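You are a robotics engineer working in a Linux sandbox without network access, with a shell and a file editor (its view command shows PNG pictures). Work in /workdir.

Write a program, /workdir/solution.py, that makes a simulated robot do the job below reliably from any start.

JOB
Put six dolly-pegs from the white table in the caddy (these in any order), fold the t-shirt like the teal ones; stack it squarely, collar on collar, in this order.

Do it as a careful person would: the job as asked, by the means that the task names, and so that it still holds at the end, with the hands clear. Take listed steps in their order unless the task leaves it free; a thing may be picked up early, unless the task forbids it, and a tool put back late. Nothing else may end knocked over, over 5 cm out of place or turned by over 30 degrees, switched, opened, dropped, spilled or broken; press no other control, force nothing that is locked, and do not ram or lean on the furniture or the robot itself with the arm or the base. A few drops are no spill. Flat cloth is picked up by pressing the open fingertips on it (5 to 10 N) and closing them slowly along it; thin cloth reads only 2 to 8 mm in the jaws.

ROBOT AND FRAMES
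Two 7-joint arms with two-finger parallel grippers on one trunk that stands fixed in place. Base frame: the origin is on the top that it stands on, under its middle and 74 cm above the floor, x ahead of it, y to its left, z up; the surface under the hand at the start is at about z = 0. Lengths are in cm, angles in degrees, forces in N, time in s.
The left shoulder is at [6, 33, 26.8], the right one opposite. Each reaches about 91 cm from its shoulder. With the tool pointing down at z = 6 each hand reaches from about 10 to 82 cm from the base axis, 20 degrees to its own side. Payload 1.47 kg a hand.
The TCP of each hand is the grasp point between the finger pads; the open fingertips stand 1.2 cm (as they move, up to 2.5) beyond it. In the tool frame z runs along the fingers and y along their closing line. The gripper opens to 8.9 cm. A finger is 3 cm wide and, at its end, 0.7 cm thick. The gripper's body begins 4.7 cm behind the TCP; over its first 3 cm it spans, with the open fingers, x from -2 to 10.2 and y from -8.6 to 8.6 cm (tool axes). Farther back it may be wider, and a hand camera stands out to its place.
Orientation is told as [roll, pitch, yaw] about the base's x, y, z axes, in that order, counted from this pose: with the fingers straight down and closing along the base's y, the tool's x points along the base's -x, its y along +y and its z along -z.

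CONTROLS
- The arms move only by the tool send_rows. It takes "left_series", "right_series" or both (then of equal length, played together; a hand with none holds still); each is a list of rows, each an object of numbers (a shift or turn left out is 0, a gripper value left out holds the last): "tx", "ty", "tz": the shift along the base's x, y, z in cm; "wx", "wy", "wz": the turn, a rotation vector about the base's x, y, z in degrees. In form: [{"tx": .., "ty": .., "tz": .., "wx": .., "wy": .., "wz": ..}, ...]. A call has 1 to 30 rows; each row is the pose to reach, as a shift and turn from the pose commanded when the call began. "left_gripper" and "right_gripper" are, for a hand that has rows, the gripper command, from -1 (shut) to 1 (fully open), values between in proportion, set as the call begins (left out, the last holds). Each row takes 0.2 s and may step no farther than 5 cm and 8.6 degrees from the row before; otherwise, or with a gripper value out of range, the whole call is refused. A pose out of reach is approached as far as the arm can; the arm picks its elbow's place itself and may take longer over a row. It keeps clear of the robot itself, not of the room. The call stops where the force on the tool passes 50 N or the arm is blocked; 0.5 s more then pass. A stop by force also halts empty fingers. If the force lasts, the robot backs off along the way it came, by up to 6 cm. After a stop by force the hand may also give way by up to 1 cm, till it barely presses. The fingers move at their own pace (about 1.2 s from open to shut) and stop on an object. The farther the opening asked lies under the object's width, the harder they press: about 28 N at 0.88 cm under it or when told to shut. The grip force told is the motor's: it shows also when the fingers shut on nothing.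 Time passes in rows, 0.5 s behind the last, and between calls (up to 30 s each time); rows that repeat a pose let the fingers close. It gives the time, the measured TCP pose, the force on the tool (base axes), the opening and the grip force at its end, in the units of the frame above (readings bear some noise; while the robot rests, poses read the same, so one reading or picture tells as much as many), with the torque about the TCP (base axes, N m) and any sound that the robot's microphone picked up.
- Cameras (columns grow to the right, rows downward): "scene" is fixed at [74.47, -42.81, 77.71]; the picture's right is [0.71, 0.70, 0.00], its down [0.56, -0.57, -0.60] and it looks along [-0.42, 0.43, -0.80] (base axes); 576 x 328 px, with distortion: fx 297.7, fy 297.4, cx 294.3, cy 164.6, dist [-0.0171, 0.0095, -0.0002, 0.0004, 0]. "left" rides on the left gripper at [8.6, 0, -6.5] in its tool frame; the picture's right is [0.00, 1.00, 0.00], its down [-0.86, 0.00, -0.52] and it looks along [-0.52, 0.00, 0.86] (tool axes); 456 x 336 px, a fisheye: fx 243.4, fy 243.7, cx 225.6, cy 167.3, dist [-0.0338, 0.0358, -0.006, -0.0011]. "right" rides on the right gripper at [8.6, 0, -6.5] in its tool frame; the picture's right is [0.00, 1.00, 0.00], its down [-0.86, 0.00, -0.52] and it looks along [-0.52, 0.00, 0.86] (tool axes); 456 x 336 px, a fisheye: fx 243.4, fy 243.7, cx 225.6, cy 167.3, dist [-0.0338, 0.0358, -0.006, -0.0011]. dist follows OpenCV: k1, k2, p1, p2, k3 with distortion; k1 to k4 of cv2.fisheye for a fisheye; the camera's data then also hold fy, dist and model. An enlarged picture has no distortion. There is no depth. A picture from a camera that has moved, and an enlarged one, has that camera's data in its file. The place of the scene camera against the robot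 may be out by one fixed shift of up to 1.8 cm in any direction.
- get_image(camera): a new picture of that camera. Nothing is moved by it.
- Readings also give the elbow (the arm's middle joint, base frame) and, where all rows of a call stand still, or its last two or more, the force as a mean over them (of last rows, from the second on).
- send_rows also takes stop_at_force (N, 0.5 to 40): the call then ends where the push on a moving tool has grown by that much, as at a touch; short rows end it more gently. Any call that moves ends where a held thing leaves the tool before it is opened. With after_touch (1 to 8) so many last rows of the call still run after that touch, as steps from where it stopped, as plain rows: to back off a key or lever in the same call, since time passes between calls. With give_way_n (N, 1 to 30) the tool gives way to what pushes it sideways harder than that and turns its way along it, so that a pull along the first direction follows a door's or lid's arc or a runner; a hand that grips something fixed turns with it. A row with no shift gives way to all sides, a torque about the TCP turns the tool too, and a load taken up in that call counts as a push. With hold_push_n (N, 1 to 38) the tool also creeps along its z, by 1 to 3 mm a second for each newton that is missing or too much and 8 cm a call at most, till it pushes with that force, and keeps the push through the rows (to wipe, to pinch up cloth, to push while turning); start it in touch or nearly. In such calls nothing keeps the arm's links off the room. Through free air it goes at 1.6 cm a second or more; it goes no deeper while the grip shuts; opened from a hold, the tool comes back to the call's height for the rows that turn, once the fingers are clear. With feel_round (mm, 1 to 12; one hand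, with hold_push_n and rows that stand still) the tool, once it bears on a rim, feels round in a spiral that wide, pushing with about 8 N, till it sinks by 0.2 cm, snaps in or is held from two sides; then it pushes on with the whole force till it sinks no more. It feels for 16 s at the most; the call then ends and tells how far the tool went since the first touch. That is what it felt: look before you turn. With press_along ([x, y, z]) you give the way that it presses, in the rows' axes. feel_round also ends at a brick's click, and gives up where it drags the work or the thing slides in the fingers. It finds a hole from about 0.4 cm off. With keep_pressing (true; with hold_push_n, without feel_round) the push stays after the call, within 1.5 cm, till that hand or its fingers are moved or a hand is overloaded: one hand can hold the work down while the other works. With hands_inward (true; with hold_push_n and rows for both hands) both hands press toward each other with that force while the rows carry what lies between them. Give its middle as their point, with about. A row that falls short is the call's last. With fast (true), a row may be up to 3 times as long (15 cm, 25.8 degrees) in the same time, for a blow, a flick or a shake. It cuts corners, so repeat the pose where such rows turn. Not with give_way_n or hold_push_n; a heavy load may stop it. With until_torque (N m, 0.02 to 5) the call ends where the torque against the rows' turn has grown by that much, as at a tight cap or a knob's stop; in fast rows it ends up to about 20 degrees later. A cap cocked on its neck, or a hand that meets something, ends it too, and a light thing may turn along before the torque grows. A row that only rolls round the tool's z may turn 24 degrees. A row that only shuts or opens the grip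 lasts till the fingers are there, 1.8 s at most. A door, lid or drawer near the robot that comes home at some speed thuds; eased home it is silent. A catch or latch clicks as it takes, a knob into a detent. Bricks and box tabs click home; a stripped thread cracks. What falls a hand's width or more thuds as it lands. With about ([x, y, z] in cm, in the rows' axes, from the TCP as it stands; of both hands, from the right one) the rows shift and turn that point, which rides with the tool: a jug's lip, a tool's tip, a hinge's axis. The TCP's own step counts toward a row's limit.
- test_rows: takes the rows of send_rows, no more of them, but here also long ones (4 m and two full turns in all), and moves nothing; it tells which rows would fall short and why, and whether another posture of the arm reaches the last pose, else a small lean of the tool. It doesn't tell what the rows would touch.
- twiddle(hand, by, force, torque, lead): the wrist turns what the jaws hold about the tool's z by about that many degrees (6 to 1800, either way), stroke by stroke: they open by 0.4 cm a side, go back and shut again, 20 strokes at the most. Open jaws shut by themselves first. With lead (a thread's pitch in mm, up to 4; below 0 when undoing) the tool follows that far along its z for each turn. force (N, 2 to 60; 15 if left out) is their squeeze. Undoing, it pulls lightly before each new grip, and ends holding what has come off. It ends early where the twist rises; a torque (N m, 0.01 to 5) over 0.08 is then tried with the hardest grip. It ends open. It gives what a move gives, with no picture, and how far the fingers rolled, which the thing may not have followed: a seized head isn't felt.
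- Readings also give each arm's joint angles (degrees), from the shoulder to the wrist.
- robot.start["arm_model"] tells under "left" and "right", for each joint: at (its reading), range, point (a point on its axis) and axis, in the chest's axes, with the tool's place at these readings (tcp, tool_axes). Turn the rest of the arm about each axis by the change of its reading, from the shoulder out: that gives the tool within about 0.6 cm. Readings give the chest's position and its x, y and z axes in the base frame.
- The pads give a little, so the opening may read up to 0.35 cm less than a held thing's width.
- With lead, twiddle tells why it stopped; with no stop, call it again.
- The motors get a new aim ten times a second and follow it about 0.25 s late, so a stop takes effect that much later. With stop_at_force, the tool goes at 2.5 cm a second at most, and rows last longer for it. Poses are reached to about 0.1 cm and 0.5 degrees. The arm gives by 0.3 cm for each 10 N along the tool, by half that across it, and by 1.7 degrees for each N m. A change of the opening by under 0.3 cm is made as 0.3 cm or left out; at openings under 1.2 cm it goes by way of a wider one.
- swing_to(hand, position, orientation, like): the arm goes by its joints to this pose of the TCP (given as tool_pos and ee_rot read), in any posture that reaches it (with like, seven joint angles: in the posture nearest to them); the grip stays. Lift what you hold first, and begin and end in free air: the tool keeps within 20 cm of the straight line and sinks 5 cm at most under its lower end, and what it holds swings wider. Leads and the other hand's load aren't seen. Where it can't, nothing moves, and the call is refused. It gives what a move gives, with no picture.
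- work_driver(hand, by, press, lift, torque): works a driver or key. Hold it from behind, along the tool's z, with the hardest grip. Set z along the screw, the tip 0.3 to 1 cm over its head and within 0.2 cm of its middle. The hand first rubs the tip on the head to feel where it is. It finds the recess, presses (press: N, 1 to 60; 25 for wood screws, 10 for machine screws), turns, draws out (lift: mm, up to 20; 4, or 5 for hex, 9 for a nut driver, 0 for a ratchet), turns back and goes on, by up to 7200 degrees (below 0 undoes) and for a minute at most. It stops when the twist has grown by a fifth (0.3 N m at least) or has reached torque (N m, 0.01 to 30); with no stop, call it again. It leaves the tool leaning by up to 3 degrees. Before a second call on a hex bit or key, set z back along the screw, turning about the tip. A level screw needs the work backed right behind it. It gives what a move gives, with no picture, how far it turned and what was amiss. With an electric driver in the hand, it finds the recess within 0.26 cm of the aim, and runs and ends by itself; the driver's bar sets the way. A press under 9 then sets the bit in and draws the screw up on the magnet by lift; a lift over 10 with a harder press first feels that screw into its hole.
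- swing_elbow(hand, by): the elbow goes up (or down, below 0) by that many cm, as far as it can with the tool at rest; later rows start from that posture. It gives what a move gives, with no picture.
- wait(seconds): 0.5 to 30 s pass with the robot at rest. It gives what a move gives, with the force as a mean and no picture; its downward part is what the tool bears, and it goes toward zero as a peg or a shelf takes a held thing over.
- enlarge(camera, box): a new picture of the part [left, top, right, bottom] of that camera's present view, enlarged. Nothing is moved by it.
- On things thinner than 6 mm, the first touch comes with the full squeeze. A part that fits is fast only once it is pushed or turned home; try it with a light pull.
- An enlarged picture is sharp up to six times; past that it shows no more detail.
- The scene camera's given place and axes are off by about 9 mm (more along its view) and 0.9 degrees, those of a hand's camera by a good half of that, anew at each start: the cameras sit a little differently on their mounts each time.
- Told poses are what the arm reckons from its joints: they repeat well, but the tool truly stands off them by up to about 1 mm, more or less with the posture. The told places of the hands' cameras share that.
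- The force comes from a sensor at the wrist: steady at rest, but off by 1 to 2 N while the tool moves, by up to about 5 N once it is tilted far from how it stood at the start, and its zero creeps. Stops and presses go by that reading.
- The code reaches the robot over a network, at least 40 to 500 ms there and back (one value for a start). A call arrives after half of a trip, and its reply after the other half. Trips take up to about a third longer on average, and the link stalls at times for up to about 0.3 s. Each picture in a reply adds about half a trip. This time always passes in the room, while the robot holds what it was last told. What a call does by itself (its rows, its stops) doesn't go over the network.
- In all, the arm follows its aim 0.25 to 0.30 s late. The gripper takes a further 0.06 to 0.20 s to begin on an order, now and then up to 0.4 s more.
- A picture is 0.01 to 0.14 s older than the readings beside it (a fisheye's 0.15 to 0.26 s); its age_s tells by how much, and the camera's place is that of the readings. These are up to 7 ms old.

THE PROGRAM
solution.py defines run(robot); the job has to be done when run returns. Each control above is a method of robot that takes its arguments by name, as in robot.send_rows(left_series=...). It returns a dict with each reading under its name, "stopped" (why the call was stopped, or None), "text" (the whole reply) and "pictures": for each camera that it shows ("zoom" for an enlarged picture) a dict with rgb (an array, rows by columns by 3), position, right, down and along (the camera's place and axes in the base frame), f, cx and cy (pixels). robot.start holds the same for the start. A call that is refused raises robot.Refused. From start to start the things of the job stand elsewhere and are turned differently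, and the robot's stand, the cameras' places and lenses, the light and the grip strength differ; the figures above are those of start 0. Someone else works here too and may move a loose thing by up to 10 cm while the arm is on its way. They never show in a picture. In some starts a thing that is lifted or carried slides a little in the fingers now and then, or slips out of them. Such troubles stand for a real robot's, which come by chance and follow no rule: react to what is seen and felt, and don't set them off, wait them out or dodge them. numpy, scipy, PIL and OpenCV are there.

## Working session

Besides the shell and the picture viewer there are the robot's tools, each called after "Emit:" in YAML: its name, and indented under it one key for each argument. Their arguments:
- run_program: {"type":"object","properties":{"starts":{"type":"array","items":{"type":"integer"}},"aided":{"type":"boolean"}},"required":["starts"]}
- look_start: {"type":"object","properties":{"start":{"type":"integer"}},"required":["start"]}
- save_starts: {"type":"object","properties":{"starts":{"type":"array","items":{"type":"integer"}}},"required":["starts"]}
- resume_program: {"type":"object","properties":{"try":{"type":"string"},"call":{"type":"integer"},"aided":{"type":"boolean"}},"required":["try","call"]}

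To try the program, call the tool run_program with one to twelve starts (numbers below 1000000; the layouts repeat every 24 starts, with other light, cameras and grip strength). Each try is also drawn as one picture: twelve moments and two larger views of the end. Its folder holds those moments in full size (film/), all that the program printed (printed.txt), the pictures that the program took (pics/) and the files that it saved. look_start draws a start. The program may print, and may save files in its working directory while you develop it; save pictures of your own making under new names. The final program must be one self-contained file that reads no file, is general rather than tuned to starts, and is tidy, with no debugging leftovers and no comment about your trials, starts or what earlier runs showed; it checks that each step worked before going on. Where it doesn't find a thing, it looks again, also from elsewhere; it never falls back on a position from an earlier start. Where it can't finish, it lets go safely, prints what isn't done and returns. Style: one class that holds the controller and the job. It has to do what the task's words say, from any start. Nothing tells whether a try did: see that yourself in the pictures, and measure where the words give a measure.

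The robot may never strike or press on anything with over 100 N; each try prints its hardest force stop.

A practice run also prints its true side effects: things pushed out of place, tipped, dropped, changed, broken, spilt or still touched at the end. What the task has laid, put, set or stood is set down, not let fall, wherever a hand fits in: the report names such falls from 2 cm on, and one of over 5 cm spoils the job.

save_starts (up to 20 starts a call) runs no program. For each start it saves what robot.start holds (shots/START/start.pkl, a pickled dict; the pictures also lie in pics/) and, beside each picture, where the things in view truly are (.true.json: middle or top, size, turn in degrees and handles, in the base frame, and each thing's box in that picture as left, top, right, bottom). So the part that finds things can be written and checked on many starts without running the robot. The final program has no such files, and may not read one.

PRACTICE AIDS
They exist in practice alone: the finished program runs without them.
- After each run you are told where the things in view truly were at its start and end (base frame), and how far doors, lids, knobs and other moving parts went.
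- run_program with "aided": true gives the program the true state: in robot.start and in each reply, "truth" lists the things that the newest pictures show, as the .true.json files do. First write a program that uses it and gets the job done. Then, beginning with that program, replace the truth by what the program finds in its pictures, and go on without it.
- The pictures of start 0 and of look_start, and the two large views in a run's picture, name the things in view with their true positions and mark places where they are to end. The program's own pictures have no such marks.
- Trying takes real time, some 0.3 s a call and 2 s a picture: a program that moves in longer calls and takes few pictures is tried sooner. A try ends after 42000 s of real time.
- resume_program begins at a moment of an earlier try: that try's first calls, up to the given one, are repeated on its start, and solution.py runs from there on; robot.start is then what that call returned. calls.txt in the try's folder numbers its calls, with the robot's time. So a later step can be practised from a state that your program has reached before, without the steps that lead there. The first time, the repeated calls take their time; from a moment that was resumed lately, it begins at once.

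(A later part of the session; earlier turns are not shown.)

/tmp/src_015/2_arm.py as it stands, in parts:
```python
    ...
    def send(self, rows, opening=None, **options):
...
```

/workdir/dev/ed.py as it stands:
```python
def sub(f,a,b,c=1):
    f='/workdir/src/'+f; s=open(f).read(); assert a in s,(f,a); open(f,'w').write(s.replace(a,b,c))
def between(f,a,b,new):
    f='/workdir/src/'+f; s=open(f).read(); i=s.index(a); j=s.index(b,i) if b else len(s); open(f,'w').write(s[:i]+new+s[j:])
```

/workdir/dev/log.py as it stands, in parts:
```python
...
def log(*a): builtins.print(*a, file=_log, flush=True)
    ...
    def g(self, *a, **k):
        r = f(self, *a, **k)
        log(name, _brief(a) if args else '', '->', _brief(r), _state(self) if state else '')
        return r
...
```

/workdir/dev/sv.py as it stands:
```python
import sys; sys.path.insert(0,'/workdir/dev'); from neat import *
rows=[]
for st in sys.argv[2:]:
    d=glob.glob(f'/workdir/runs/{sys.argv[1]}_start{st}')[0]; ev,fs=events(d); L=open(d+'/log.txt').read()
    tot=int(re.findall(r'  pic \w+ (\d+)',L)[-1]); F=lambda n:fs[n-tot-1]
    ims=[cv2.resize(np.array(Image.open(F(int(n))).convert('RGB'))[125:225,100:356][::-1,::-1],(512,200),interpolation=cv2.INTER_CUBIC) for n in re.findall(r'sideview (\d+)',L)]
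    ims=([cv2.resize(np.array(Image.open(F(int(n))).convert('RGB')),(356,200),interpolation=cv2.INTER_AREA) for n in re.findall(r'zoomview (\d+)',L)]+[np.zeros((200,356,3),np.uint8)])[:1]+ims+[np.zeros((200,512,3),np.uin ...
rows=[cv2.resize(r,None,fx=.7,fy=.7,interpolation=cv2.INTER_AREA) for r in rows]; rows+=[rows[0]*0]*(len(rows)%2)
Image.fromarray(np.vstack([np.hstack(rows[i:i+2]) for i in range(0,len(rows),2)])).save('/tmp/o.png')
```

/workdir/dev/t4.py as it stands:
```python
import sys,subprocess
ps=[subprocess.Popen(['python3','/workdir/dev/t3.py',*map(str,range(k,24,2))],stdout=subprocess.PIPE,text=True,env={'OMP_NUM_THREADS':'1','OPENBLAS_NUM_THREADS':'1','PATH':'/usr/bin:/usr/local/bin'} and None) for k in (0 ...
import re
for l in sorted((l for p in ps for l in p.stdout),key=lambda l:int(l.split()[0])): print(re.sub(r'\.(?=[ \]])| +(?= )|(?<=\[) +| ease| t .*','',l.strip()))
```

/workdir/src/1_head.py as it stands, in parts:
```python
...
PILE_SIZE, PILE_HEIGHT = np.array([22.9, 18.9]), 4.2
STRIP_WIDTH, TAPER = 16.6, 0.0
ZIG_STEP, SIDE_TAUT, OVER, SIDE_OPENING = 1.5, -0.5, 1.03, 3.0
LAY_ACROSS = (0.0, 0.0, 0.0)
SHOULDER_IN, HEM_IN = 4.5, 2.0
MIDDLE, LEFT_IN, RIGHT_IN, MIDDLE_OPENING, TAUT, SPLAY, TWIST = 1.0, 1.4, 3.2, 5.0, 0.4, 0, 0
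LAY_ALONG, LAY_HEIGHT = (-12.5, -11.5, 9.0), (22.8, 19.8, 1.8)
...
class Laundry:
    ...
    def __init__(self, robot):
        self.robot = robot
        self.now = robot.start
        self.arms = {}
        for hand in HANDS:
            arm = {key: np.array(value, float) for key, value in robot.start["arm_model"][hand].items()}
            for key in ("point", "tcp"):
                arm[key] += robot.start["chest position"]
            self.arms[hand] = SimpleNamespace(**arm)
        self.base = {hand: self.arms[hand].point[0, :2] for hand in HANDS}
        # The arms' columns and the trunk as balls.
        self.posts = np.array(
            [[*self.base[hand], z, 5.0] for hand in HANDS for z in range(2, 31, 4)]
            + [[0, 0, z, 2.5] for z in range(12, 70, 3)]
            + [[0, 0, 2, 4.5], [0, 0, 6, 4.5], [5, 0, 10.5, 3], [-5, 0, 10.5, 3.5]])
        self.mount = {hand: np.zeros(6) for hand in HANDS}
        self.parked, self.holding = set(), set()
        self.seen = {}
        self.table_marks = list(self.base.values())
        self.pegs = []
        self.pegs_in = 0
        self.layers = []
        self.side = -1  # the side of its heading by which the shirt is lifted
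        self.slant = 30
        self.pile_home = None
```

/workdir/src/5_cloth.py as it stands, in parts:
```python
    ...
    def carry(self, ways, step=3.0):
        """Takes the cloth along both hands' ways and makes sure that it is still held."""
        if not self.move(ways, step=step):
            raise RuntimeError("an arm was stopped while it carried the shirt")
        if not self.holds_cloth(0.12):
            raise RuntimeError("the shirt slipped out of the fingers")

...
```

Emit:
run_program:
  starts: [3,6,13,23,8,16,11,22,4,0,15,20]

```text
start 3: the program ran to its end; ended at 226 s after 101 calls; force stops 0; side effects: tee pile was pushed out of place; picture: runs/019_start3/film.png
truly, at the start (base frame, cm): dolly-peg middle [8.3, -23.1, 0.8], turned -137.0 degrees; caddy top [24.9, -8.3, 0.4], turned 170.0 degrees; dolly-peg middle [53.5, -20.6, 0.8], turned -109.0 degrees; dolly-peg middle [45.9, -2.8, 0.8], turned 120.0 degrees; dolly-peg middle [43.3, -24.4, 0.8], turned -82.0 degrees; dolly-peg middle [33.2, -32.9, 0.8], turned 170.0 degrees; dolly-peg middle [55.8, -30.5, 0.8], turned -104.0 degrees; small orange t-shirt middle [45.4, 24.0, 0.2], its own corners (two of the hem, then the upper outer ends) [[68.5, 7.3, 0.2], [68.6, 40.6, 0.2], [33.9, 49.2, 0.3], [33.9, -1.2, 0.3]], the middle of its top edge [25.1, 24.0, 0.2], 100% lying open; caddy middle [24.9, -8.3, 2.5], turned 170.0 degrees
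truly, at the end (base frame, cm): dolly-peg middle [8.3, -23.1, 0.8], turned -137.0 degrees; caddy top [24.9, -8.3, 0.4], turned 170.0 degrees; dolly-peg middle [53.5, -20.6, 0.8], turned -109.0 degrees; dolly-peg middle [45.9, -2.8, 0.8], turned 120.0 degrees; dolly-peg middle [43.3, -24.4, 0.8], turned -82.0 degrees; dolly-peg middle [33.2, -32.9, 0.8], turned 170.0 degrees; dolly-peg middle [55.8, -30.5, 0.8], turned -104.0 degrees; small orange t-shirt middle [48.1, 35.1, 5.5], its own corners (two of the hem, then the upper outer ends) [[39.2, 30.1, 5.1], [39.4, 39.0, 4.9], [43.4, 34.0, 4.6], [41.7, 39.3, 6.2]], the middle of its top edge [36.6, 34.8, 4.3], 29% lying open; folded teal t-shirt middle [47.2, 35.3, 3.1], turned 92.0 degrees; folded teal t-shirt middle [46.2, 35.4, 1.0], turned 91.0 degrees

start 6: the program ran to its end; ended at 213 s after 104 calls; force stops 0; side effects: tee pile was pushed out of place; picture: runs/019_start6/film.png
truly, at the start (base frame, cm): dolly-peg middle [46.3, -32.3, 0.8], turned -93.0 degrees; caddy top [25.1, -29.2, 0.4], turned 94.0 degrees; dolly-peg middle [54.6, -13.1, 0.8], turned -83.0 degrees; dolly-peg middle [22.9, -14.5, 0.8], turned -42.0 degrees; dolly-peg middle [48.3, -23.2, 0.8], turned -134.0 degrees; dolly-peg middle [16.6, -6.0, 0.8], turned 41.0 degrees; dolly-peg middle [10.1, -18.5, 0.8], turned -45.0 degrees; small orange t-shirt middle [38.4, 24.0, 0.2], its own corners (two of the hem, then the upper outer ends) [[61.1, 6.8, 0.2], [62.0, 40.0, 0.2], [27.6, 49.5, 0.3], [26.3, -0.9, 0.3]], the middle of its top edge [18.1, 24.5, 0.2], 100% lying open; caddy middle [25.1, -29.2, 2.5], turned 94.0 degrees
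truly, at the end (base frame, cm): dolly-peg middle [46.3, -32.3, 0.8], turned -93.0 degrees; caddy top [25.1, -29.2, 0.4], turned 94.0 degrees; dolly-peg middle [54.6, -13.1, 0.8], turned -83.0 degrees; dolly-peg middle [22.9, -14.5, 0.8], turned -42.0 degrees; dolly-peg middle [48.3, -23.2, 0.8], turned -134.0 degrees; dolly-peg middle [16.6, -6.0, 0.8], turned 41.0 degrees; dolly-peg middle [10.1, -18.5, 0.8], turned -45.0 degrees; small orange t-shirt middle [37.8, 47.0, 5.4], its own corners (two of the hem, then the upper outer ends) [[28.2, 43.3, 4.7], [29.9, 53.9, 4.7], [32.8, 46.7, 4.6], [33.0, 52.4, 5.5]], the middle of its top edge [26.2, 48.0, 4.3], 29% lying open; folded teal t-shirt middle [36.7, 47.5, 3.1], turned 80.0 degrees; folded teal t-shirt middle [35.7, 48.6, 1.0], turned 79.0 degrees; striped squash middle [-12.0, 48.0, 5.1], turned -35.0 degrees; yellow pumpkin middle [-8.0, 68.0, 7.9], turned -75.0 degrees; caddy middle [25.1, -29.2, 2.5], turned 94.0 degrees

start 13: the program ran to its end; ended at 186 s after 100 calls; force stops 0; side effects: tee pile was pushed out of place; picture: runs/019_start13/film.png
truly, at the start (base frame, cm): dolly-peg middle [22.4, -40.3, 0.8], turned -70.0 degrees; caddy top [34.1, -24.3, 0.4], turned -91.0 degrees; dolly-peg middle [62.5, -32.0, 0.8], turned 86.0 degrees; dolly-peg middle [50.2, -20.2, 0.8], turned 148.0 degrees; dolly-peg middle [20.5, -17.0, 0.8], turned -126.0 degrees; dolly-peg middle [54.2, -32.2, 0.8], turned 163.0 degrees; dolly-peg middle [48.5, -12.1, 0.8], turned -63.0 degrees; small orange t-shirt middle [44.3, 19.0, 0.2], its own corners (two of the hem, then the upper outer ends) [[68.0, 3.2, 0.2], [66.8, 36.4, 0.2], [31.9, 43.8, 0.3], [33.7, -6.7, 0.3]], the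 middle of its top edge [24.0, 18.2, 0.2], 100% lying open; caddy middle [34.1, -24.3, 2.5], turned -91.0 degrees
truly, at the end (base frame, cm): dolly-peg middle [22.4, -40.3, 0.8], turned -70.0 degrees; caddy top [34.1, -24.3, 0.4], turned -91.0 degrees; dolly-peg middle [62.5, -32.0, 0.8], turned 86.0 degrees; dolly-peg middle [50.2, -20.2, 0.8], turned 148.0 degrees; dolly-peg middle [20.5, -17.0, 0.8], turned -126.0 degrees; dolly-peg middle [54.2, -32.2, 0.8], turned 163.0 degrees; dolly-peg middle [48.5, -12.1, 0.8], turned -63.0 degrees; small orange t-shirt middle [48.9, 40.3, 5.5], its own corners (two of the hem, then the upper outer ends) [[38.8, 38.2, 5.4], [42.6, 46.6, 5.2], [43.3, 40.9, 4.6], [44.5, 46.5, 6.5]], the middle of its top edge [37.8, 42.6, 4.3], 28% lying open; folded teal t-shirt middle [48.2, 40.5, 3.1], turned 76.0 degrees; folded teal t-shirt middle [48.0, 41.2, 1.0], turned 75.0 degrees; caddy middle [34.1, -24.3, 2.5], turned -91.0 degrees

start 23: the program ran to its end; ended at 208 s after 111 calls; force stops 0; side effects: tee pile was pushed out of place; picture: runs/019_start23/film.png
truly, at the start (base frame, cm): dolly-peg middle [49.5, -31.9, 0.8], turned 75.0 degrees; caddy top [8.6, -16.4, 0.4], turned -98.0 degrees; dolly-peg middle [30.9, -15.4, 0.8], turned 19.0 degrees; dolly-peg middle [26.3, -24.6, 0.8], turned -36.0 degrees; dolly-peg middle [34.7, -27.7, 0.8], turned 78.0 degrees; dolly-peg middle [54.0, -8.5, 0.8], turned 91.0 degrees; dolly-peg middle [45.2, -22.5, 0.8], turned -173.0 degrees; small orange t-shirt middle [35.0, 17.3, 0.2], its own corners (two of the hem, then the upper outer ends) [[59.2, 2.1, 0.2], [57.0, 35.4, 0.2], [21.9, 41.7, 0.3], [25.2, -8.7, 0.3]], the middle of its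 top edge [14.7, 16.0, 0.2], 100% lying open
truly, at the end (base frame, cm): dolly-peg middle [49.5, -31.9, 0.8], turned 75.0 degrees; caddy top [8.6, -16.4, 0.4], turned -98.0 degrees; dolly-peg middle [30.9, -15.4, 0.8], turned 19.0 degrees; dolly-peg middle [26.3, -24.6, 0.8], turned -36.0 degrees; dolly-peg middle [34.7, -27.7, 0.8], turned 78.0 degrees; dolly-peg middle [54.0, -8.5, 0.8], turned 91.0 degrees; dolly-peg middle [45.2, -22.5, 0.8], turned -173.0 degrees; small orange t-shirt middle [39.0, 41.5, 5.3], its own corners (two of the hem, then the upper outer ends) [[30.0, 31.9, 4.3], [29.7, 45.4, 4.9], [35.1, 40.3, 4.6], [33.7, 46.7, 5.5]], the middle of its top edge [27.1, 40.9, 4.3], 30% lying open; folded teal t-shirt middle [37.9, 41.9, 3.1], turned 91.0 degrees; folded teal t-shirt middle [37.0, 42.1, 1.0], turned 90.0 degrees

start 8: the program ran to its end; ended at 206 s after 116 calls; force stops 0; side effects: tee pile was pushed out of place; picture: runs/019_start8/film.png
truly, at the start (base frame, cm): dolly-peg middle [20.5, -27.6, 0.8], turned -44.0 degrees; caddy top [1.9, -16.1, 0.4], turned -110.0 degrees; dolly-peg middle [51.7, -4.3, 0.8], turned -145.0 degrees; dolly-peg middle [61.6, -24.9, 0.8], turned -94.0 degrees; dolly-peg middle [41.3, -19.5, 0.8], turned 151.0 degrees; dolly-peg middle [26.9, -19.2, 0.8], turned -93.0 degrees; dolly-peg middle [50.1, -31.5, 0.8], turned 56.0 degrees; small orange t-shirt middle [42.2, 23.9, 0.2], its own corners (two of the hem, then the upper outer ends) [[66.0, 8.2, 0.2], [64.6, 41.5, 0.2], [29.6, 48.6, 0.3], [31.8, -1.8, 0.3]], the middle of its top edge [21.9, 23.0, 0.2], 100% lying open
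truly, at the end (base frame, cm): dolly-peg middle [20.5, -27.6, 0.8], turned -44.0 degrees; caddy top [1.9, -16.1, 0.4], turned -110.0 degrees; dolly-peg middle [51.7, -4.3, 0.8], turned -145.0 degrees; dolly-peg middle [61.6, -24.9, 0.8], turned -94.0 degrees; dolly-peg middle [41.3, -19.5, 0.8], turned 151.0 degrees; dolly-peg middle [26.9, -19.2, 0.8], turned -93.0 degrees; dolly-peg middle [50.1, -31.5, 0.8], turned 56.0 degrees; small orange t-shirt middle [40.6, 43.1, 5.5], its own corners (two of the hem, then the upper outer ends) [[30.9, 37.9, 4.9], [32.3, 48.4, 5.3], [34.5, 41.7, 4.6], [35.7, 48.8, 6.5]], the middle of its top edge [29.5, 42.9, 4.3], 27% lying open; folded teal t-shirt middle [39.8, 43.3, 3.1], turned 87.0 degrees; folded teal t-shirt middle [38.8, 43.9, 1.0], turned 86.0 degrees

start 16: the program ran to its end; ended at 225 s after 119 calls; force stops 0; side effects: tee pile was pushed out of place; picture: runs/019_start16/film.png
truly, at the start (base frame, cm): dolly-peg middle [56.9, -24.2, 0.8], turned 99.0 degrees; caddy top [23.0, -33.0, 0.4], turned 109.0 degrees; dolly-peg middle [20.4, -16.8, 0.8], turned -105.0 degrees; dolly-peg middle [53.0, -35.4, 0.8], turned -29.0 degrees; dolly-peg middle [41.6, -23.9, 0.8], turned -161.0 degrees; dolly-peg middle [68.4, -10.6, 0.8], turned -127.0 degrees; dolly-peg middle [68.8, -27.3, 0.8], turned 36.0 degrees; small orange t-shirt middle [39.7, 18.6, 0.2], its own corners (two of the hem, then the upper outer ends) [[63.2, 2.5, 0.2], [62.5, 35.8, 0.2], [27.6, 43.5, 0.3], [28.8, -6.9, 0.3]], the middle of its top edge [19.4, 18.1, 0.2], 100% lying open; caddy middle [23.0, -33.0, 2.5], turned 109.0 degrees
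truly, at the end (base frame, cm): dolly-peg middle [56.9, -24.2, 0.8], turned 99.0 degrees; caddy top [23.0, -33.0, 0.4], turned 109.0 degrees; dolly-peg middle [20.4, -16.8, 0.8], turned -105.0 degrees; dolly-peg middle [53.0, -35.4, 0.8], turned -29.0 degrees; dolly-peg middle [41.6, -23.9, 0.8], turned -161.0 degrees; dolly-peg middle [68.4, -10.6, 0.8], turned -127.0 degrees; dolly-peg middle [68.8, -27.3, 0.8], turned 36.0 degrees; small orange t-shirt middle [47.9, 32.8, 5.5], its own corners (two of the hem, then the upper outer ends) [[39.3, 27.9, 4.8], [38.9, 37.6, 5.2], [41.7, 33.8, 5.1], [42.2, 36.4, 5.5]], the middle of its top edge [36.3, 30.2, 4.3], 29% lying open; folded teal t-shirt middle [47.2, 32.8, 3.1], turned 94.0 degrees; folded teal t-shirt middle [46.2, 32.6, 1.0], turned 93.0 degrees; caddy middle [23.0, -33.0, 2.5], turned 109.0 degrees

start 11: the program ran to its end; ended at 192 s after 102 calls; force stops 0; side effects: tee pile was pushed out of place; picture: runs/019_start11/film.png
truly, at the start (base frame, cm): dolly-peg middle [15.0, -19.3, 0.8], turned -9.0 degrees; caddy top [33.0, -22.1, 0.4], turned 93.0 degrees; dolly-peg middle [42.8, -10.3, 0.8], turned 83.0 degrees; dolly-peg middle [55.2, -7.6, 0.8], turned -45.0 degrees; dolly-peg middle [57.7, -24.8, 0.8], turned -136.0 degrees; dolly-peg middle [47.6, -22.6, 0.8], turned 42.0 degrees; dolly-peg middle [29.5, -38.5, 0.8], turned 15.0 degrees; small orange t-shirt middle [45.4, 19.0, 0.2], its own corners (two of the hem, then the upper outer ends) [[68.5, 2.3, 0.2], [68.5, 35.6, 0.2], [33.9, 44.2, 0.3], [33.9, -6.2, 0.3]], the middle of its top edge [25.1, 19.0, 0.2], 100% lying open; caddy middle [33.0, -22.1, 2.5], turned 93.0 degrees
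truly, at the end (base frame, cm): dolly-peg middle [15.0, -19.3, 0.8], turned -9.0 degrees; caddy top [33.0, -22.1, 0.4], turned 93.0 degrees; dolly-peg middle [42.8, -10.3, 0.8], turned 83.0 degrees; dolly-peg middle [55.2, -7.6, 0.8], turned -45.0 degrees; dolly-peg middle [57.7, -24.8, 0.8], turned -136.0 degrees; dolly-peg middle [47.6, -22.6, 0.8], turned 42.0 degrees; dolly-peg middle [29.5, -38.5, 0.8], turned 15.0 degrees; small orange t-shirt middle [41.0, 43.4, 5.4], its own corners (two of the hem, then the upper outer ends) [[31.7, 39.2, 5.1], [32.4, 48.9, 5.0], [36.3, 42.0, 4.6], [35.9, 48.6, 5.8]], the middle of its top edge [29.4, 44.1, 4.3], 29% lying open; folded teal t-shirt middle [40.0, 43.7, 3.1], turned 88.0 degrees; folded teal t-shirt middle [39.0, 44.2, 1.0], turned 86.0 degrees; yellow pumpkin middle [-3.0, 63.0, 7.9], turned -75.0 degrees

start 22: the program ran to its end; ended at 191 s after 111 calls; force stops 0; side effects: tee pile was pushed out of place; picture: runs/019_start22/film.png
truly, at the start (base frame, cm): dolly-peg middle [61.6, -20.7, 0.8], turned 16.0 degrees; caddy top [10.9, -16.5, 0.4], turned 69.0 degrees; dolly-peg middle [61.7, -3.6, 0.8], turned 131.0 degrees; dolly-peg middle [47.0, -25.8, 0.8], turned 92.0 degrees; dolly-peg middle [49.7, -31.1, 0.8], turned -77.0 degrees; dolly-peg middle [35.7, -24.0, 0.8], turned 72.0 degrees; dolly-peg middle [63.0, -35.9, 0.8], turned 4.0 degrees; small orange t-shirt middle [39.8, 20.6, 0.2], its own corners (two of the hem, then the upper outer ends) [[63.4, 4.5, 0.2], [62.5, 37.8, 0.2], [27.7, 45.5, 0.3], [29.0, -4.9, 0.3]], the middle of its top edge [19.5, 20.0, 0.2], 100% lying open
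truly, at the end (base frame, cm): dolly-peg middle [61.6, -20.7, 0.8], turned 16.0 degrees; caddy top [10.9, -16.5, 0.4], turned 69.0 degrees; dolly-peg middle [61.7, -3.6, 0.8], turned 131.0 degrees; dolly-peg middle [47.0, -25.8, 0.8], turned 92.0 degrees; dolly-peg middle [49.7, -31.1, 0.8], turned -77.0 degrees; dolly-peg middle [35.7, -24.0, 0.8], turned 72.0 degrees; dolly-peg middle [63.0, -35.9, 0.8], turned 4.0 degrees; small orange t-shirt middle [43.8, 45.8, 5.3], its own corners (two of the hem, then the upper outer ends) [[33.5, 42.7, 5.3], [36.2, 53.1, 4.7], [39.7, 44.8, 4.7], [38.8, 51.3, 5.8]], the middle of its top edge [32.2, 48.3, 4.3], 29% lying open; folded teal t-shirt middle [42.9, 46.5, 3.1], turned 75.0 degrees; folded teal t-shirt middle [42.2, 47.3, 1.0], turned 74.0 degrees; yellow pumpkin middle [-8.0, 68.0, 7.9], turned -75.0 degrees; striped squash middle [-12.0, 48.0, 5.1], turned -35.0 degrees

start 4: the program ran to its end; ended at 213 s after 105 calls; force stops 0; side effects: tee pile was pushed out of place; picture: runs/019_start4/film.png
truly, at the start (base frame, cm): dolly-peg middle [52.6, -33.0, 0.8], turned 123.0 degrees; caddy top [12.6, -12.8, 0.4], turned 169.0 degrees; dolly-peg middle [38.9, -29.3, 0.8], turned -18.0 degrees; dolly-peg middle [25.6, -20.9, 0.8], turned -9.0 degrees; dolly-peg middle [61.1, -11.1, 0.8], turned 41.0 degrees; dolly-peg middle [61.6, -35.4, 0.8], turned 165.0 degrees; dolly-peg middle [68.7, -22.1, 0.8], turned 17.0 degrees; small orange t-shirt middle [47.2, 19.4, 0.2], its own corners (two of the hem, then the upper outer ends) [[70.6, 3.1, 0.2], [70.0, 36.4, 0.2], [35.3, 44.4, 0.3], [36.2, -6.0, 0.3]], the middle of its top edge [26.9, 19.0, 0.2], 100% lying open; caddy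 middle [12.6, -12.8, 2.5], turned 169.0 degrees
truly, at the end (base frame, cm): dolly-peg middle [52.6, -33.0, 0.8], turned 123.0 degrees; caddy top [12.6, -12.8, 0.4], turned 169.0 degrees; dolly-peg middle [38.9, -29.3, 0.8], turned -18.0 degrees; dolly-peg middle [25.6, -20.9, 0.8], turned -9.0 degrees; dolly-peg middle [61.1, -11.1, 0.8], turned 41.0 degrees; dolly-peg middle [61.6, -35.4, 0.8], turned 165.0 degrees; dolly-peg middle [68.7, -22.1, 0.8], turned 17.0 degrees; small orange t-shirt middle [46.3, 42.7, 5.5], its own corners (two of the hem, then the upper outer ends) [[36.7, 40.2, 5.3], [37.9, 48.7, 5.2], [42.1, 42.1, 4.7], [41.7, 49.1, 6.6]], the middle of its top edge [34.9, 44.5, 4.3], 28% lying open; folded teal t-shirt middle [45.4, 43.1, 3.1], turned 79.0 degrees; folded teal t-shirt middle [45.3, 44.1, 1.0], turned 78.0 degrees

start 0: the program ran to its end; ended at 205 s after 120 calls; force stops 0; side effects: tee pile was pushed out of place; picture: runs/019_start0/film.png
truly, at the start (base frame, cm): dolly-peg middle [61.3, -26.0, 0.8], turned -85.0 degrees; caddy top [47.9, -12.6, 0.4], turned -35.0 degrees; dolly-peg middle [26.6, -22.9, 0.8], turned -155.0 degrees; dolly-peg middle [18.4, -21.4, 0.8], turned 49.0 degrees; dolly-peg middle [44.2, -29.1, 0.8], turned -132.0 degrees; dolly-peg middle [61.1, -18.4, 0.8], turned -173.0 degrees; dolly-peg middle [8.2, 7.7, 0.8], turned 14.0 degrees; small orange t-shirt middle [40.4, 24.0, 0.2], its own corners (two of the hem, then the upper outer ends) [[63.5, 7.3, 0.2], [63.6, 40.6, 0.2], [28.9, 49.2, 0.3], [28.9, -1.2, 0.3]], the middle of its top edge [20.1, 24.0, 0.2], 100% lying open; caddy middle [47.9, -12.6, 2.5], turned -35.0 degrees
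truly, at the end (base frame, cm): dolly-peg middle [61.3, -26.0, 0.8], turned -85.0 degrees; caddy top [47.9, -12.6, 0.4], turned -35.0 degrees; dolly-peg middle [26.6, -22.9, 0.8], turned -155.0 degrees; dolly-peg middle [18.4, -21.4, 0.8], turned 49.0 degrees; dolly-peg middle [44.2, -29.1, 0.8], turned -132.0 degrees; dolly-peg middle [61.1, -18.4, 0.8], turned -173.0 degrees; dolly-peg middle [8.2, 7.7, 0.8], turned 14.0 degrees; small orange t-shirt middle [42.8, 47.6, 5.4], its own corners (two of the hem, then the upper outer ends) [[31.6, 42.4, 4.5], [35.0, 52.5, 5.3], [38.8, 46.0, 4.6], [39.1, 53.8, 6.1]], the middle of its top edge [31.4, 50.6, 4.3], 29% lying open; folded teal t-shirt middle [42.0, 48.2, 3.1], turned 77.0 degrees; folded teal t-shirt middle [41.2, 49.1, 1.0], turned 76.0 degrees; yellow pumpkin middle [-8.0, 68.0, 7.9], turned -75.0 degrees; striped squash middle [-12.0, 48.0, 5.1], turned -35.0 degrees

start 15: the program ran to its end; ended at 174 s after 100 calls; force stops 0; side effects: tee pile was pushed out of place; picture: runs/019_start15/film.png
truly, at the start (base frame, cm): dolly-peg middle [60.3, -28.8, 0.8], turned -86.0 degrees; caddy top [32.2, -15.2, 0.4], turned 87.0 degrees; dolly-peg middle [54.8, -4.5, 0.8], turned -20.0 degrees; dolly-peg middle [20.7, -38.3, 0.8], turned 157.0 degrees; dolly-peg middle [46.1, -23.2, 0.8], turned 0.0 degrees; dolly-peg middle [53.1, -34.3, 0.8], turned 9.0 degrees; dolly-peg middle [34.8, -40.2, 0.8], turned 81.0 degrees; small orange t-shirt middle [45.4, 19.0, 0.2], its own corners (two of the hem, then the upper outer ends) [[68.5, 2.3, 0.2], [68.6, 35.6, 0.2], [33.9, 44.2, 0.3], [33.9, -6.2, 0.3]], the middle of its top edge [25.1, 19.0, 0.2], 100% lying open; caddy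 middle [32.2, -15.2, 2.5], turned 87.0 degrees
truly, at the end (base frame, cm): dolly-peg middle [60.3, -28.8, 0.8], turned -86.0 degrees; caddy top [32.2, -15.2, 0.4], turned 87.0 degrees; dolly-peg middle [54.8, -4.5, 0.8], turned -20.0 degrees; dolly-peg middle [20.7, -38.3, 0.8], turned 157.0 degrees; dolly-peg middle [46.1, -23.2, 0.8], turned 0.0 degrees; dolly-peg middle [53.1, -34.3, 0.8], turned 9.0 degrees; dolly-peg middle [34.8, -40.2, 0.8], turned 81.0 degrees; small orange t-shirt middle [44.4, 46.7, 5.6], its own corners (two of the hem, then the upper outer ends) [[37.1, 45.0, 6.5], [36.9, 53.3, 5.5], [38.5, 45.9, 4.7], [40.6, 53.2, 7.3]], the middle of its top edge [33.7, 49.8, 4.3], 27% lying open; folded teal t-shirt middle [43.4, 47.0, 3.1], turned 74.0 degrees; folded teal t-shirt middle [42.6, 47.7, 1.0], turned 72.0 degrees; yellow pumpkin middle [-3.0, 63.0, 7.9], turned -75.0 degrees

start 20: the program ran to its end; ended at 214 s after 109 calls; force stops 0; side effects: tee pile was pushed out of place; picture: runs/019_start20/film.png
truly, at the start (base frame, cm): dolly-peg middle [52.2, -31.2, 0.8], turned 91.0 degrees; caddy top [38.7, -16.1, 0.4], turned -179.0 degrees; dolly-peg middle [8.9, -11.1, 0.8], turned 172.0 degrees; dolly-peg middle [53.3, -23.1, 0.8], turned -115.0 degrees; dolly-peg middle [65.6, -23.0, 0.8], turned -111.0 degrees; dolly-peg middle [52.5, -36.3, 0.8], turned 114.0 degrees; dolly-peg middle [63.6, -6.8, 0.8], turned 24.0 degrees; small orange t-shirt middle [45.4, 19.0, 0.2], its own corners (two of the hem, then the upper outer ends) [[68.5, 2.3, 0.2], [68.6, 35.6, 0.2], [33.9, 44.2, 0.3], [33.9, -6.2, 0.3]], the middle of its top edge [25.1, 19.0, 0.2], 100% lying open; caddy middle [38.7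, -16.1, 2.5], turned -179.0 degrees
truly, at the end (base frame, cm): dolly-peg middle [52.2, -31.2, 0.8], turned 91.0 degrees; caddy top [38.7, -16.1, 0.4], turned -179.0 degrees; dolly-peg middle [8.9, -11.1, 0.8], turned 172.0 degrees; dolly-peg middle [53.3, -23.1, 0.8], turned -115.0 degrees; dolly-peg middle [65.6, -23.0, 0.8], turned -111.0 degrees; dolly-peg middle [52.5, -36.3, 0.8], turned 114.0 degrees; dolly-peg middle [63.6, -6.8, 0.8], turned 24.0 degrees; small orange t-shirt middle [45.3, 44.9, 5.4], its own corners (two of the hem, then the upper outer ends) [[35.3, 41.8, 5.2], [38.0, 51.6, 4.8], [40.5, 43.9, 4.7], [40.5, 50.6, 6.4]], the middle of its top edge [34.0, 47.3, 4.3], 29% lying open; folded teal t-shirt middle [44.4, 45.2, 3.1], turned 79.0 degrees; folded teal t-shirt middle [44.2, 46.2, 1.0], turned 77.0 degrees
```

```bash
cd /workdir && cat > dev/grips.sh <<'E'
r=$1; shift; for s in "$@"; do echo -n "$s: "; grep -E "^pinch|^carry|^  send [0-9]+ 0 \{'hold" /workdir/runs/${r}_start$s/log.txt | sed -E 's/^pinch +-> (\w+).*/\1/; s/^  send.* w([0-9.]+) g([0-9.]+) \|.* w([0-9.]+) g([0-9.]+).*/P \1(\2) \3(\4)/; s/^carry.* w (\[[^]]*\]) off (.*)/\1/' | uniq | tr '\n' ' '; echo; done
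E
bash dev/grips.sh 019 3 6 13 23 8 16 11 22 4 0 15 20; python3 dev/neat.py 019 3 6 13 23 8 16 11 22 4 0 15 20 && cp /tmp/o.png /tmp/o1.png && python3 dev/sv.py 019 3 6 13 23 8 16 11 22 4 0 15 20
```

```text
3: P 0.41(27.7) 0.37(28.1) True [0.41, 0.37] P 0.59(16.6) 0.7(19.9) True [0.59, 0.7] [0.55, 0.7] 
6: P 0.59(5.2) 0.37(27.7) True [0.52, 0.37] P 0.67(21.6) 0.67(19.4) True [0.63, 0.67] 
13: P 0.39(23.6) 0.35(22.9) True [0.39, 0.35] P 0.59(18.5) 0.7(18.1) True [0.59, 0.7] 
23: P 0.39(27.6) 0.57(4.7) True [0.39, 0.52] P 0.68(23.4) 0.68(10.7) True [0.65, 0.65] [0.6, 0.65] 
8: P 0.49(8.3) 0.45(8.1) True [0.45, 0.45] [0.45, 0.38] P 0.63(18.4) 0.59(22.2) True [0.59, 0.56] 
16: P 0.41(21.8) 0.41(22.0) True [0.41, 0.41] P 0.68(12.6) 0.73(14.0) True [0.65, 0.73] 
11: P 0.56(3.1) 0.35(24.4) True [0.38, 0.35] P 0.66(21.5) 0.73(21.6) True [0.63, 0.66] [0.63, 0.73] [0.59, 0.73] 
22: P 0.4(27.8) 0.36(27.7) True [0.4, 0.36] P 0.72(18.1) 0.76(19.1) True [0.68, 0.72] 
4: P 0.4(28.0) 0.32(28.1) True [0.4, 0.32] P 0.64(18.3) 0.72(24.0) True [0.64, 0.68] 
0: P 0.41(27.5) 0.52(6.9) True [0.37, 0.48] P 0.7(25.0) 0.63(18.6) True [0.63, 0.63] [0.63, 0.59] 
15: P 0.41(28.0) 0.54(3.2) True [0.41, 0.37] [0.41, 0.31] P 0.65(23.0) 0.71(17.8) True [0.61, 0.71] 
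20: P 0.41(27.8) 0.43(8.1) True [0.41, 0.43] P 0.72(19.3) 0.67(18.8) True [0.67, 0.67] 
```

View /tmp/o1.png

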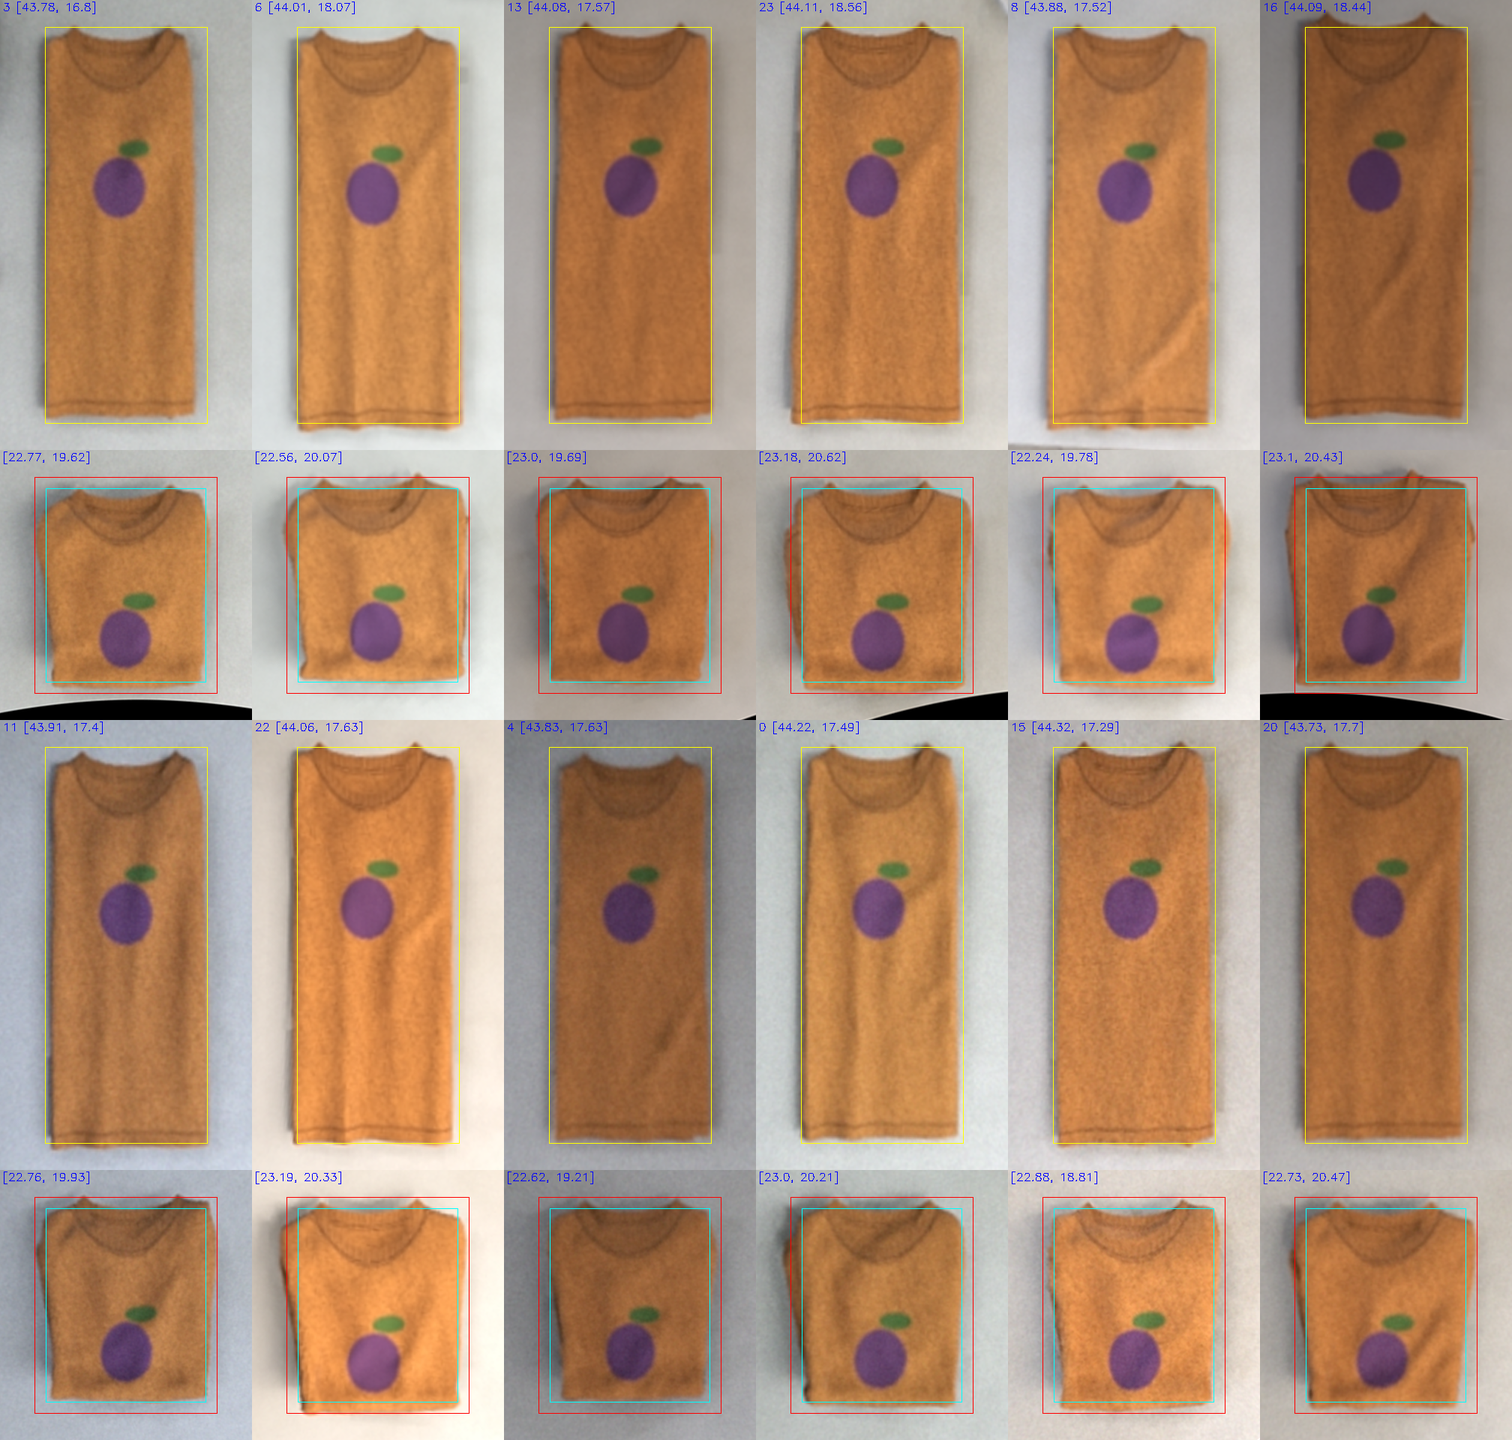

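View /tmp/o.png

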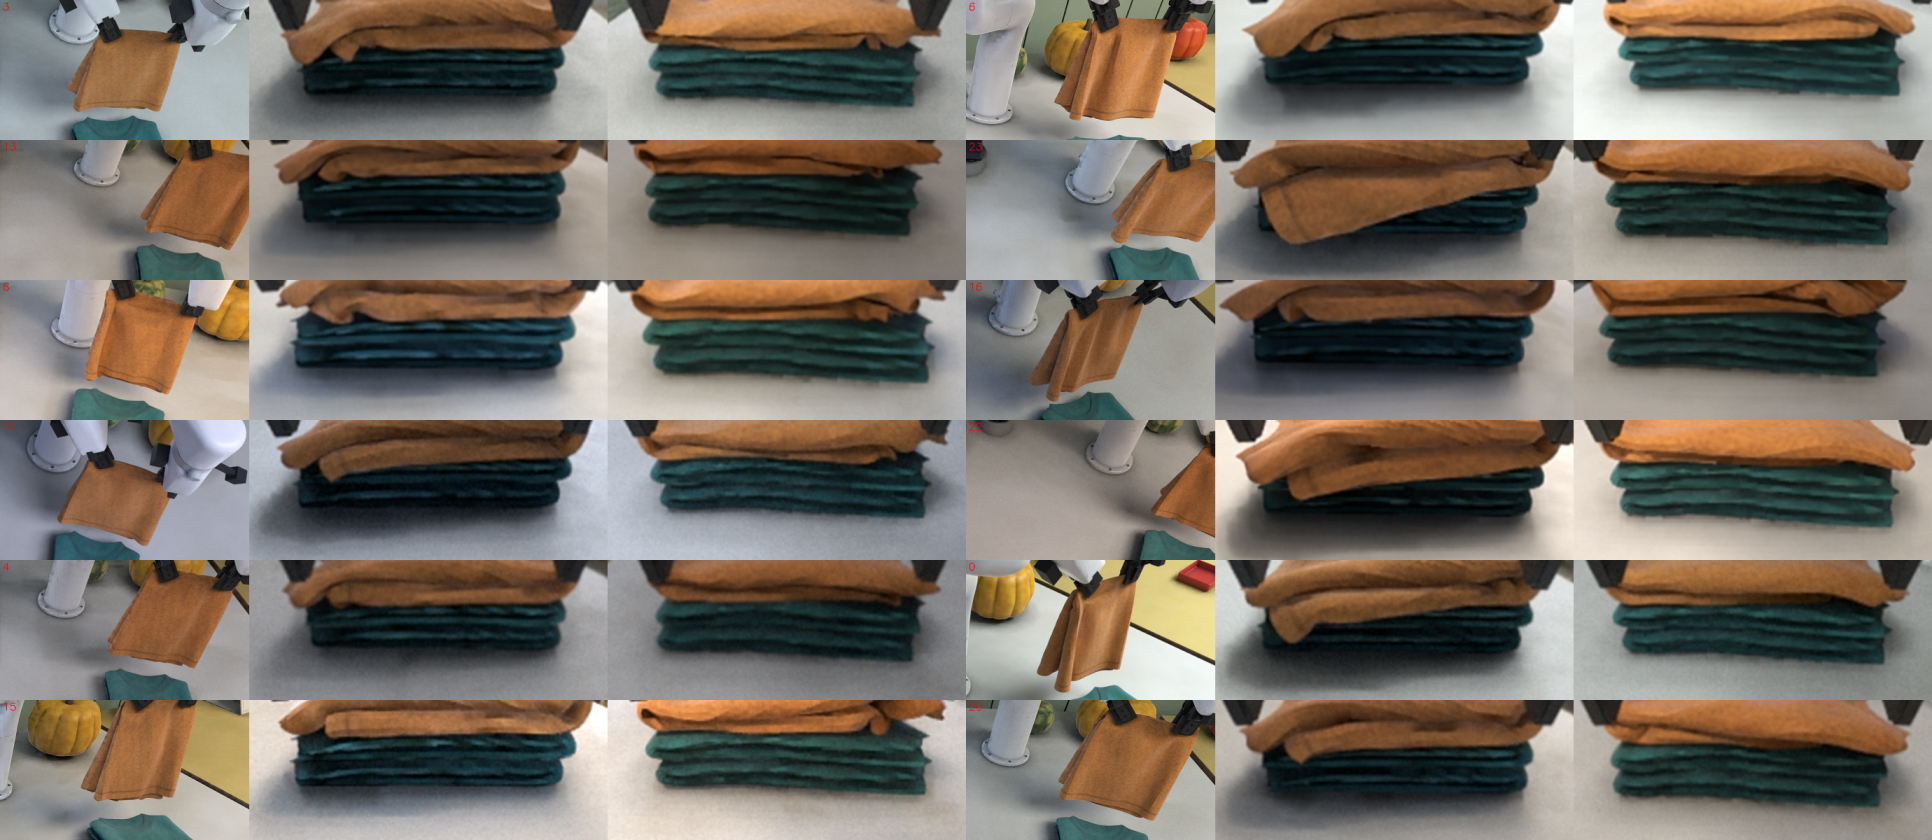

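```bash
cd /workdir && cp -r src /tmp/src_019 && PYTHONPATH=dev python3 - <<'E'
from ed import *
sub('1_head.py','STRIP_WIDTH, TAPER = 16.6, 0.0\nZIG_STEP, SIDE_TAUT, OVER, SIDE_OPENING = 1.5, -0.5, 1.03, 3.0\nLAY_ACROSS = (0.0, 0.0, 0.0)','STRIP_WIDTH, TAPER = 16.3, 0.0\nZIG_STEP, SIDE_TAUT, OVER, SIDE_OPENING = 1.5, -0.5, 1.08, 3.5\nLAY_ACROSS = (0.4, 0.4, 0.0)')
sub('1_head.py','= 1.0, 1.4, 3.2, 5.0, 0.4, 0, 0','= 1.0, 2.0, 3.3, 5.0, 0.6, 0, 0')
sub('1_head.py','self.slant = 30','self.slant = 33')
E
OPENBLAS_NUM_THREADS=1 python3 dev/t4.py
```

```text
0 shirt [41 24 -0] strip [41 21 -0] pile [44 63 -5] berth [39 46 -12] gap 4.0 grip 4.9 lift 2.1 zig 2.6 pick 1.7 lay 1.1 carry 1.8 push 10.2 back 0.0
1 shirt [47 16 -3] strip [43 16 -3] pile [37 59 25] berth [40 41 3] gap 4.9 grip 4.6 lift 2.2 zig 2.4 pick 1.7 lay 1.1 carry 1.7 push 11.7 back 0.0
2 shirt [41 24 -0] strip [41 21 -0] pile [43 63 7] berth [39 46 -7] gap 4.9 grip 4.9 lift 2.1 zig 2.6 pick 1.7 lay 1.1 carry 2.5 push 13.3 back 0.0
3 shirt [46 24 -0] strip [42 15 -0] pile [47 64 33] berth [46 38 1] gap 4.2 grip 4.6 lift 3.3 zig 3.3 pick 1.7 lay 1.1 carry 1.7 push 14.2 back 0.0
4 shirt [48 19 1] strip [44 16 1] pile [53 60 -15] berth [46 44 -15] gap 5.9 grip 4.7 lift 1.9 zig 3.4 pick 1.7 lay 1.1 carry 1.6 push 9.2 back 0.0
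5 shirt [41 24 -0] strip [35 9 -0] pile [49 63 33] berth [51 34 -3] gap 6.1 grip 4.9 lift 3.1 zig 4.1 pick 1.5 lay 1.1 carry 1.5 push 14.9 back 0.0
6 shirt [39 24 -1] strip [39 21 -1] pile [38 62 -12] berth [35 48 -12] gap 6.4 grip 4.9 lift 2.2 zig 2.1 pick 1.7 lay 1.1 carry 1.4 push 6.4 back 3.5
7 shirt [46 23 -1] strip [44 23 9] pile [33 67 18] berth [34 46 1] gap 4.6 grip 4.2 lift 4.1 zig 4.6 pick 1.7 lay 1.1 carry 1.4 push 10.3 back 0.0
8 shirt [43 24 2] strip [43 21 2] pile [37 64 18] berth [36 46 -4] gap 5.9 grip 5.3 lift 2.7 zig 3.3 pick 1.7 lay 1.1 carry 2.2 push 12.3 back 0.0
9 shirt [40 19 -3] strip [36 10 -3] pile [53 63 29] berth [53 33 -7] gap 4.9 grip 5.4 lift 3.8 zig 2.3 pick 1.5 lay 1.1 carry 1.5 push 12.4 back 0.0
10 shirt [41 25 1] strip [41 22 1] pile [35 65 10] berth [36 47 -4] gap 5.5 grip 5.2 lift 2.1 zig 2.6 pick 1.7 lay 1.1 carry 2.4 push 11.3 back 0.0
11 shirt [46 19 -0] strip [44 19 -0] pile [42 64 -9] berth [38 46 -9] gap 7.4 grip 4.7 lift 2.2 zig 2.5 pick 1.7 lay 1.1 carry 2.1 push 8.2 back 0.0
12 shirt [46 19 -0] strip [36 13 -0] pile [57 56 2] berth [54 38 -20] gap 4.3 grip 4.7 lift 3.8 zig 3.0 pick 1.7 lay 1.0 carry 1.2 push 10.8 back 0.0
13 shirt [45 19 2] strip [41 13 2] pile [55 63 -7] berth [50 40 -17] gap 4.9 grip 6.0 lift 4.8 zig 3.5 pick 1.6 lay 1.1 carry 1.5 push 7.2 back 0.0
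14 shirt [35 16 3] strip [35 16 3] pile [31 63 0] berth [31 48 0] gap 13.2 grip 6.8 lift 6.8 zig 3.4 pick 1.7 lay 1.1 carry 0.5 push 7.3 back 2.1
15 shirt [46 19 -0] strip [44 19 -0] pile [47 58 -20] berth [41 44 -14] gap 4.2 grip 4.7 lift 2.1 zig 2.5 pick 1.7 lay 1.1 carry 1.7 push 7.5 back 0.0
16 shirt [40 19 1] strip [38 13 1] pile [47 62 27] berth [47 38 -2] gap 5.9 grip 7.1 lift 5.0 zig 3.2 pick 1.7 lay 1.1 carry 1.7 push 16.1 back 0.0
17 there is no room to fold the shirt onto the pile
18 shirt [40 11 -1] strip [40 11 -1] pile [52 51 5] berth [50 36 -7] gap 5.2 grip 8.7 lift 5.0 zig 2.8 pick 1.4 lay 1.1 carry 1.4 push 16.5 back 0.0
19 shirt [39 20 -10] strip [39 20 0] pile [27 65 26] berth [30 47 4] gap 7.7 grip 3.1 lift 1.5 zig 2.6 pick 1.7 lay 1.1 carry 1.0 push 8.7 back 0.0
20 shirt [46 19 -0] strip [42 16 -0] pile [49 60 2] berth [47 42 -12] gap 5.3 grip 4.7 lift 3.5 zig 3.2 pick 1.7 lay 1.1 carry 1.9 push 13.6 back 0.0
21 shirt [31 -6 -0] strip [31 -12 10] pile [32 38 -13] berth [34 26 -3] gap 15.9 grip 1.0 lift 2.5 zig 1.8 pick 1.7 lay 0.9 carry 0.3 push 1.3 back 0.0
22 shirt [40 21 2] strip [40 18 2] pile [47 64 -11] berth [43 43 -11] gap 5.0 grip 6.1 lift 3.1 zig 3.3 pick 1.7 lay 1.1 carry 2.2 push 8.5 back 0.0
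23 shirt [36 17 4] strip [36 17 4] pile [40 62 -3] berth [38 47 -9] gap 8.8 grip 7.8 lift 5.9 zig 3.1 pick 1.7 lay 1.1 carry 2.0 push 9.4 back 0.0
```

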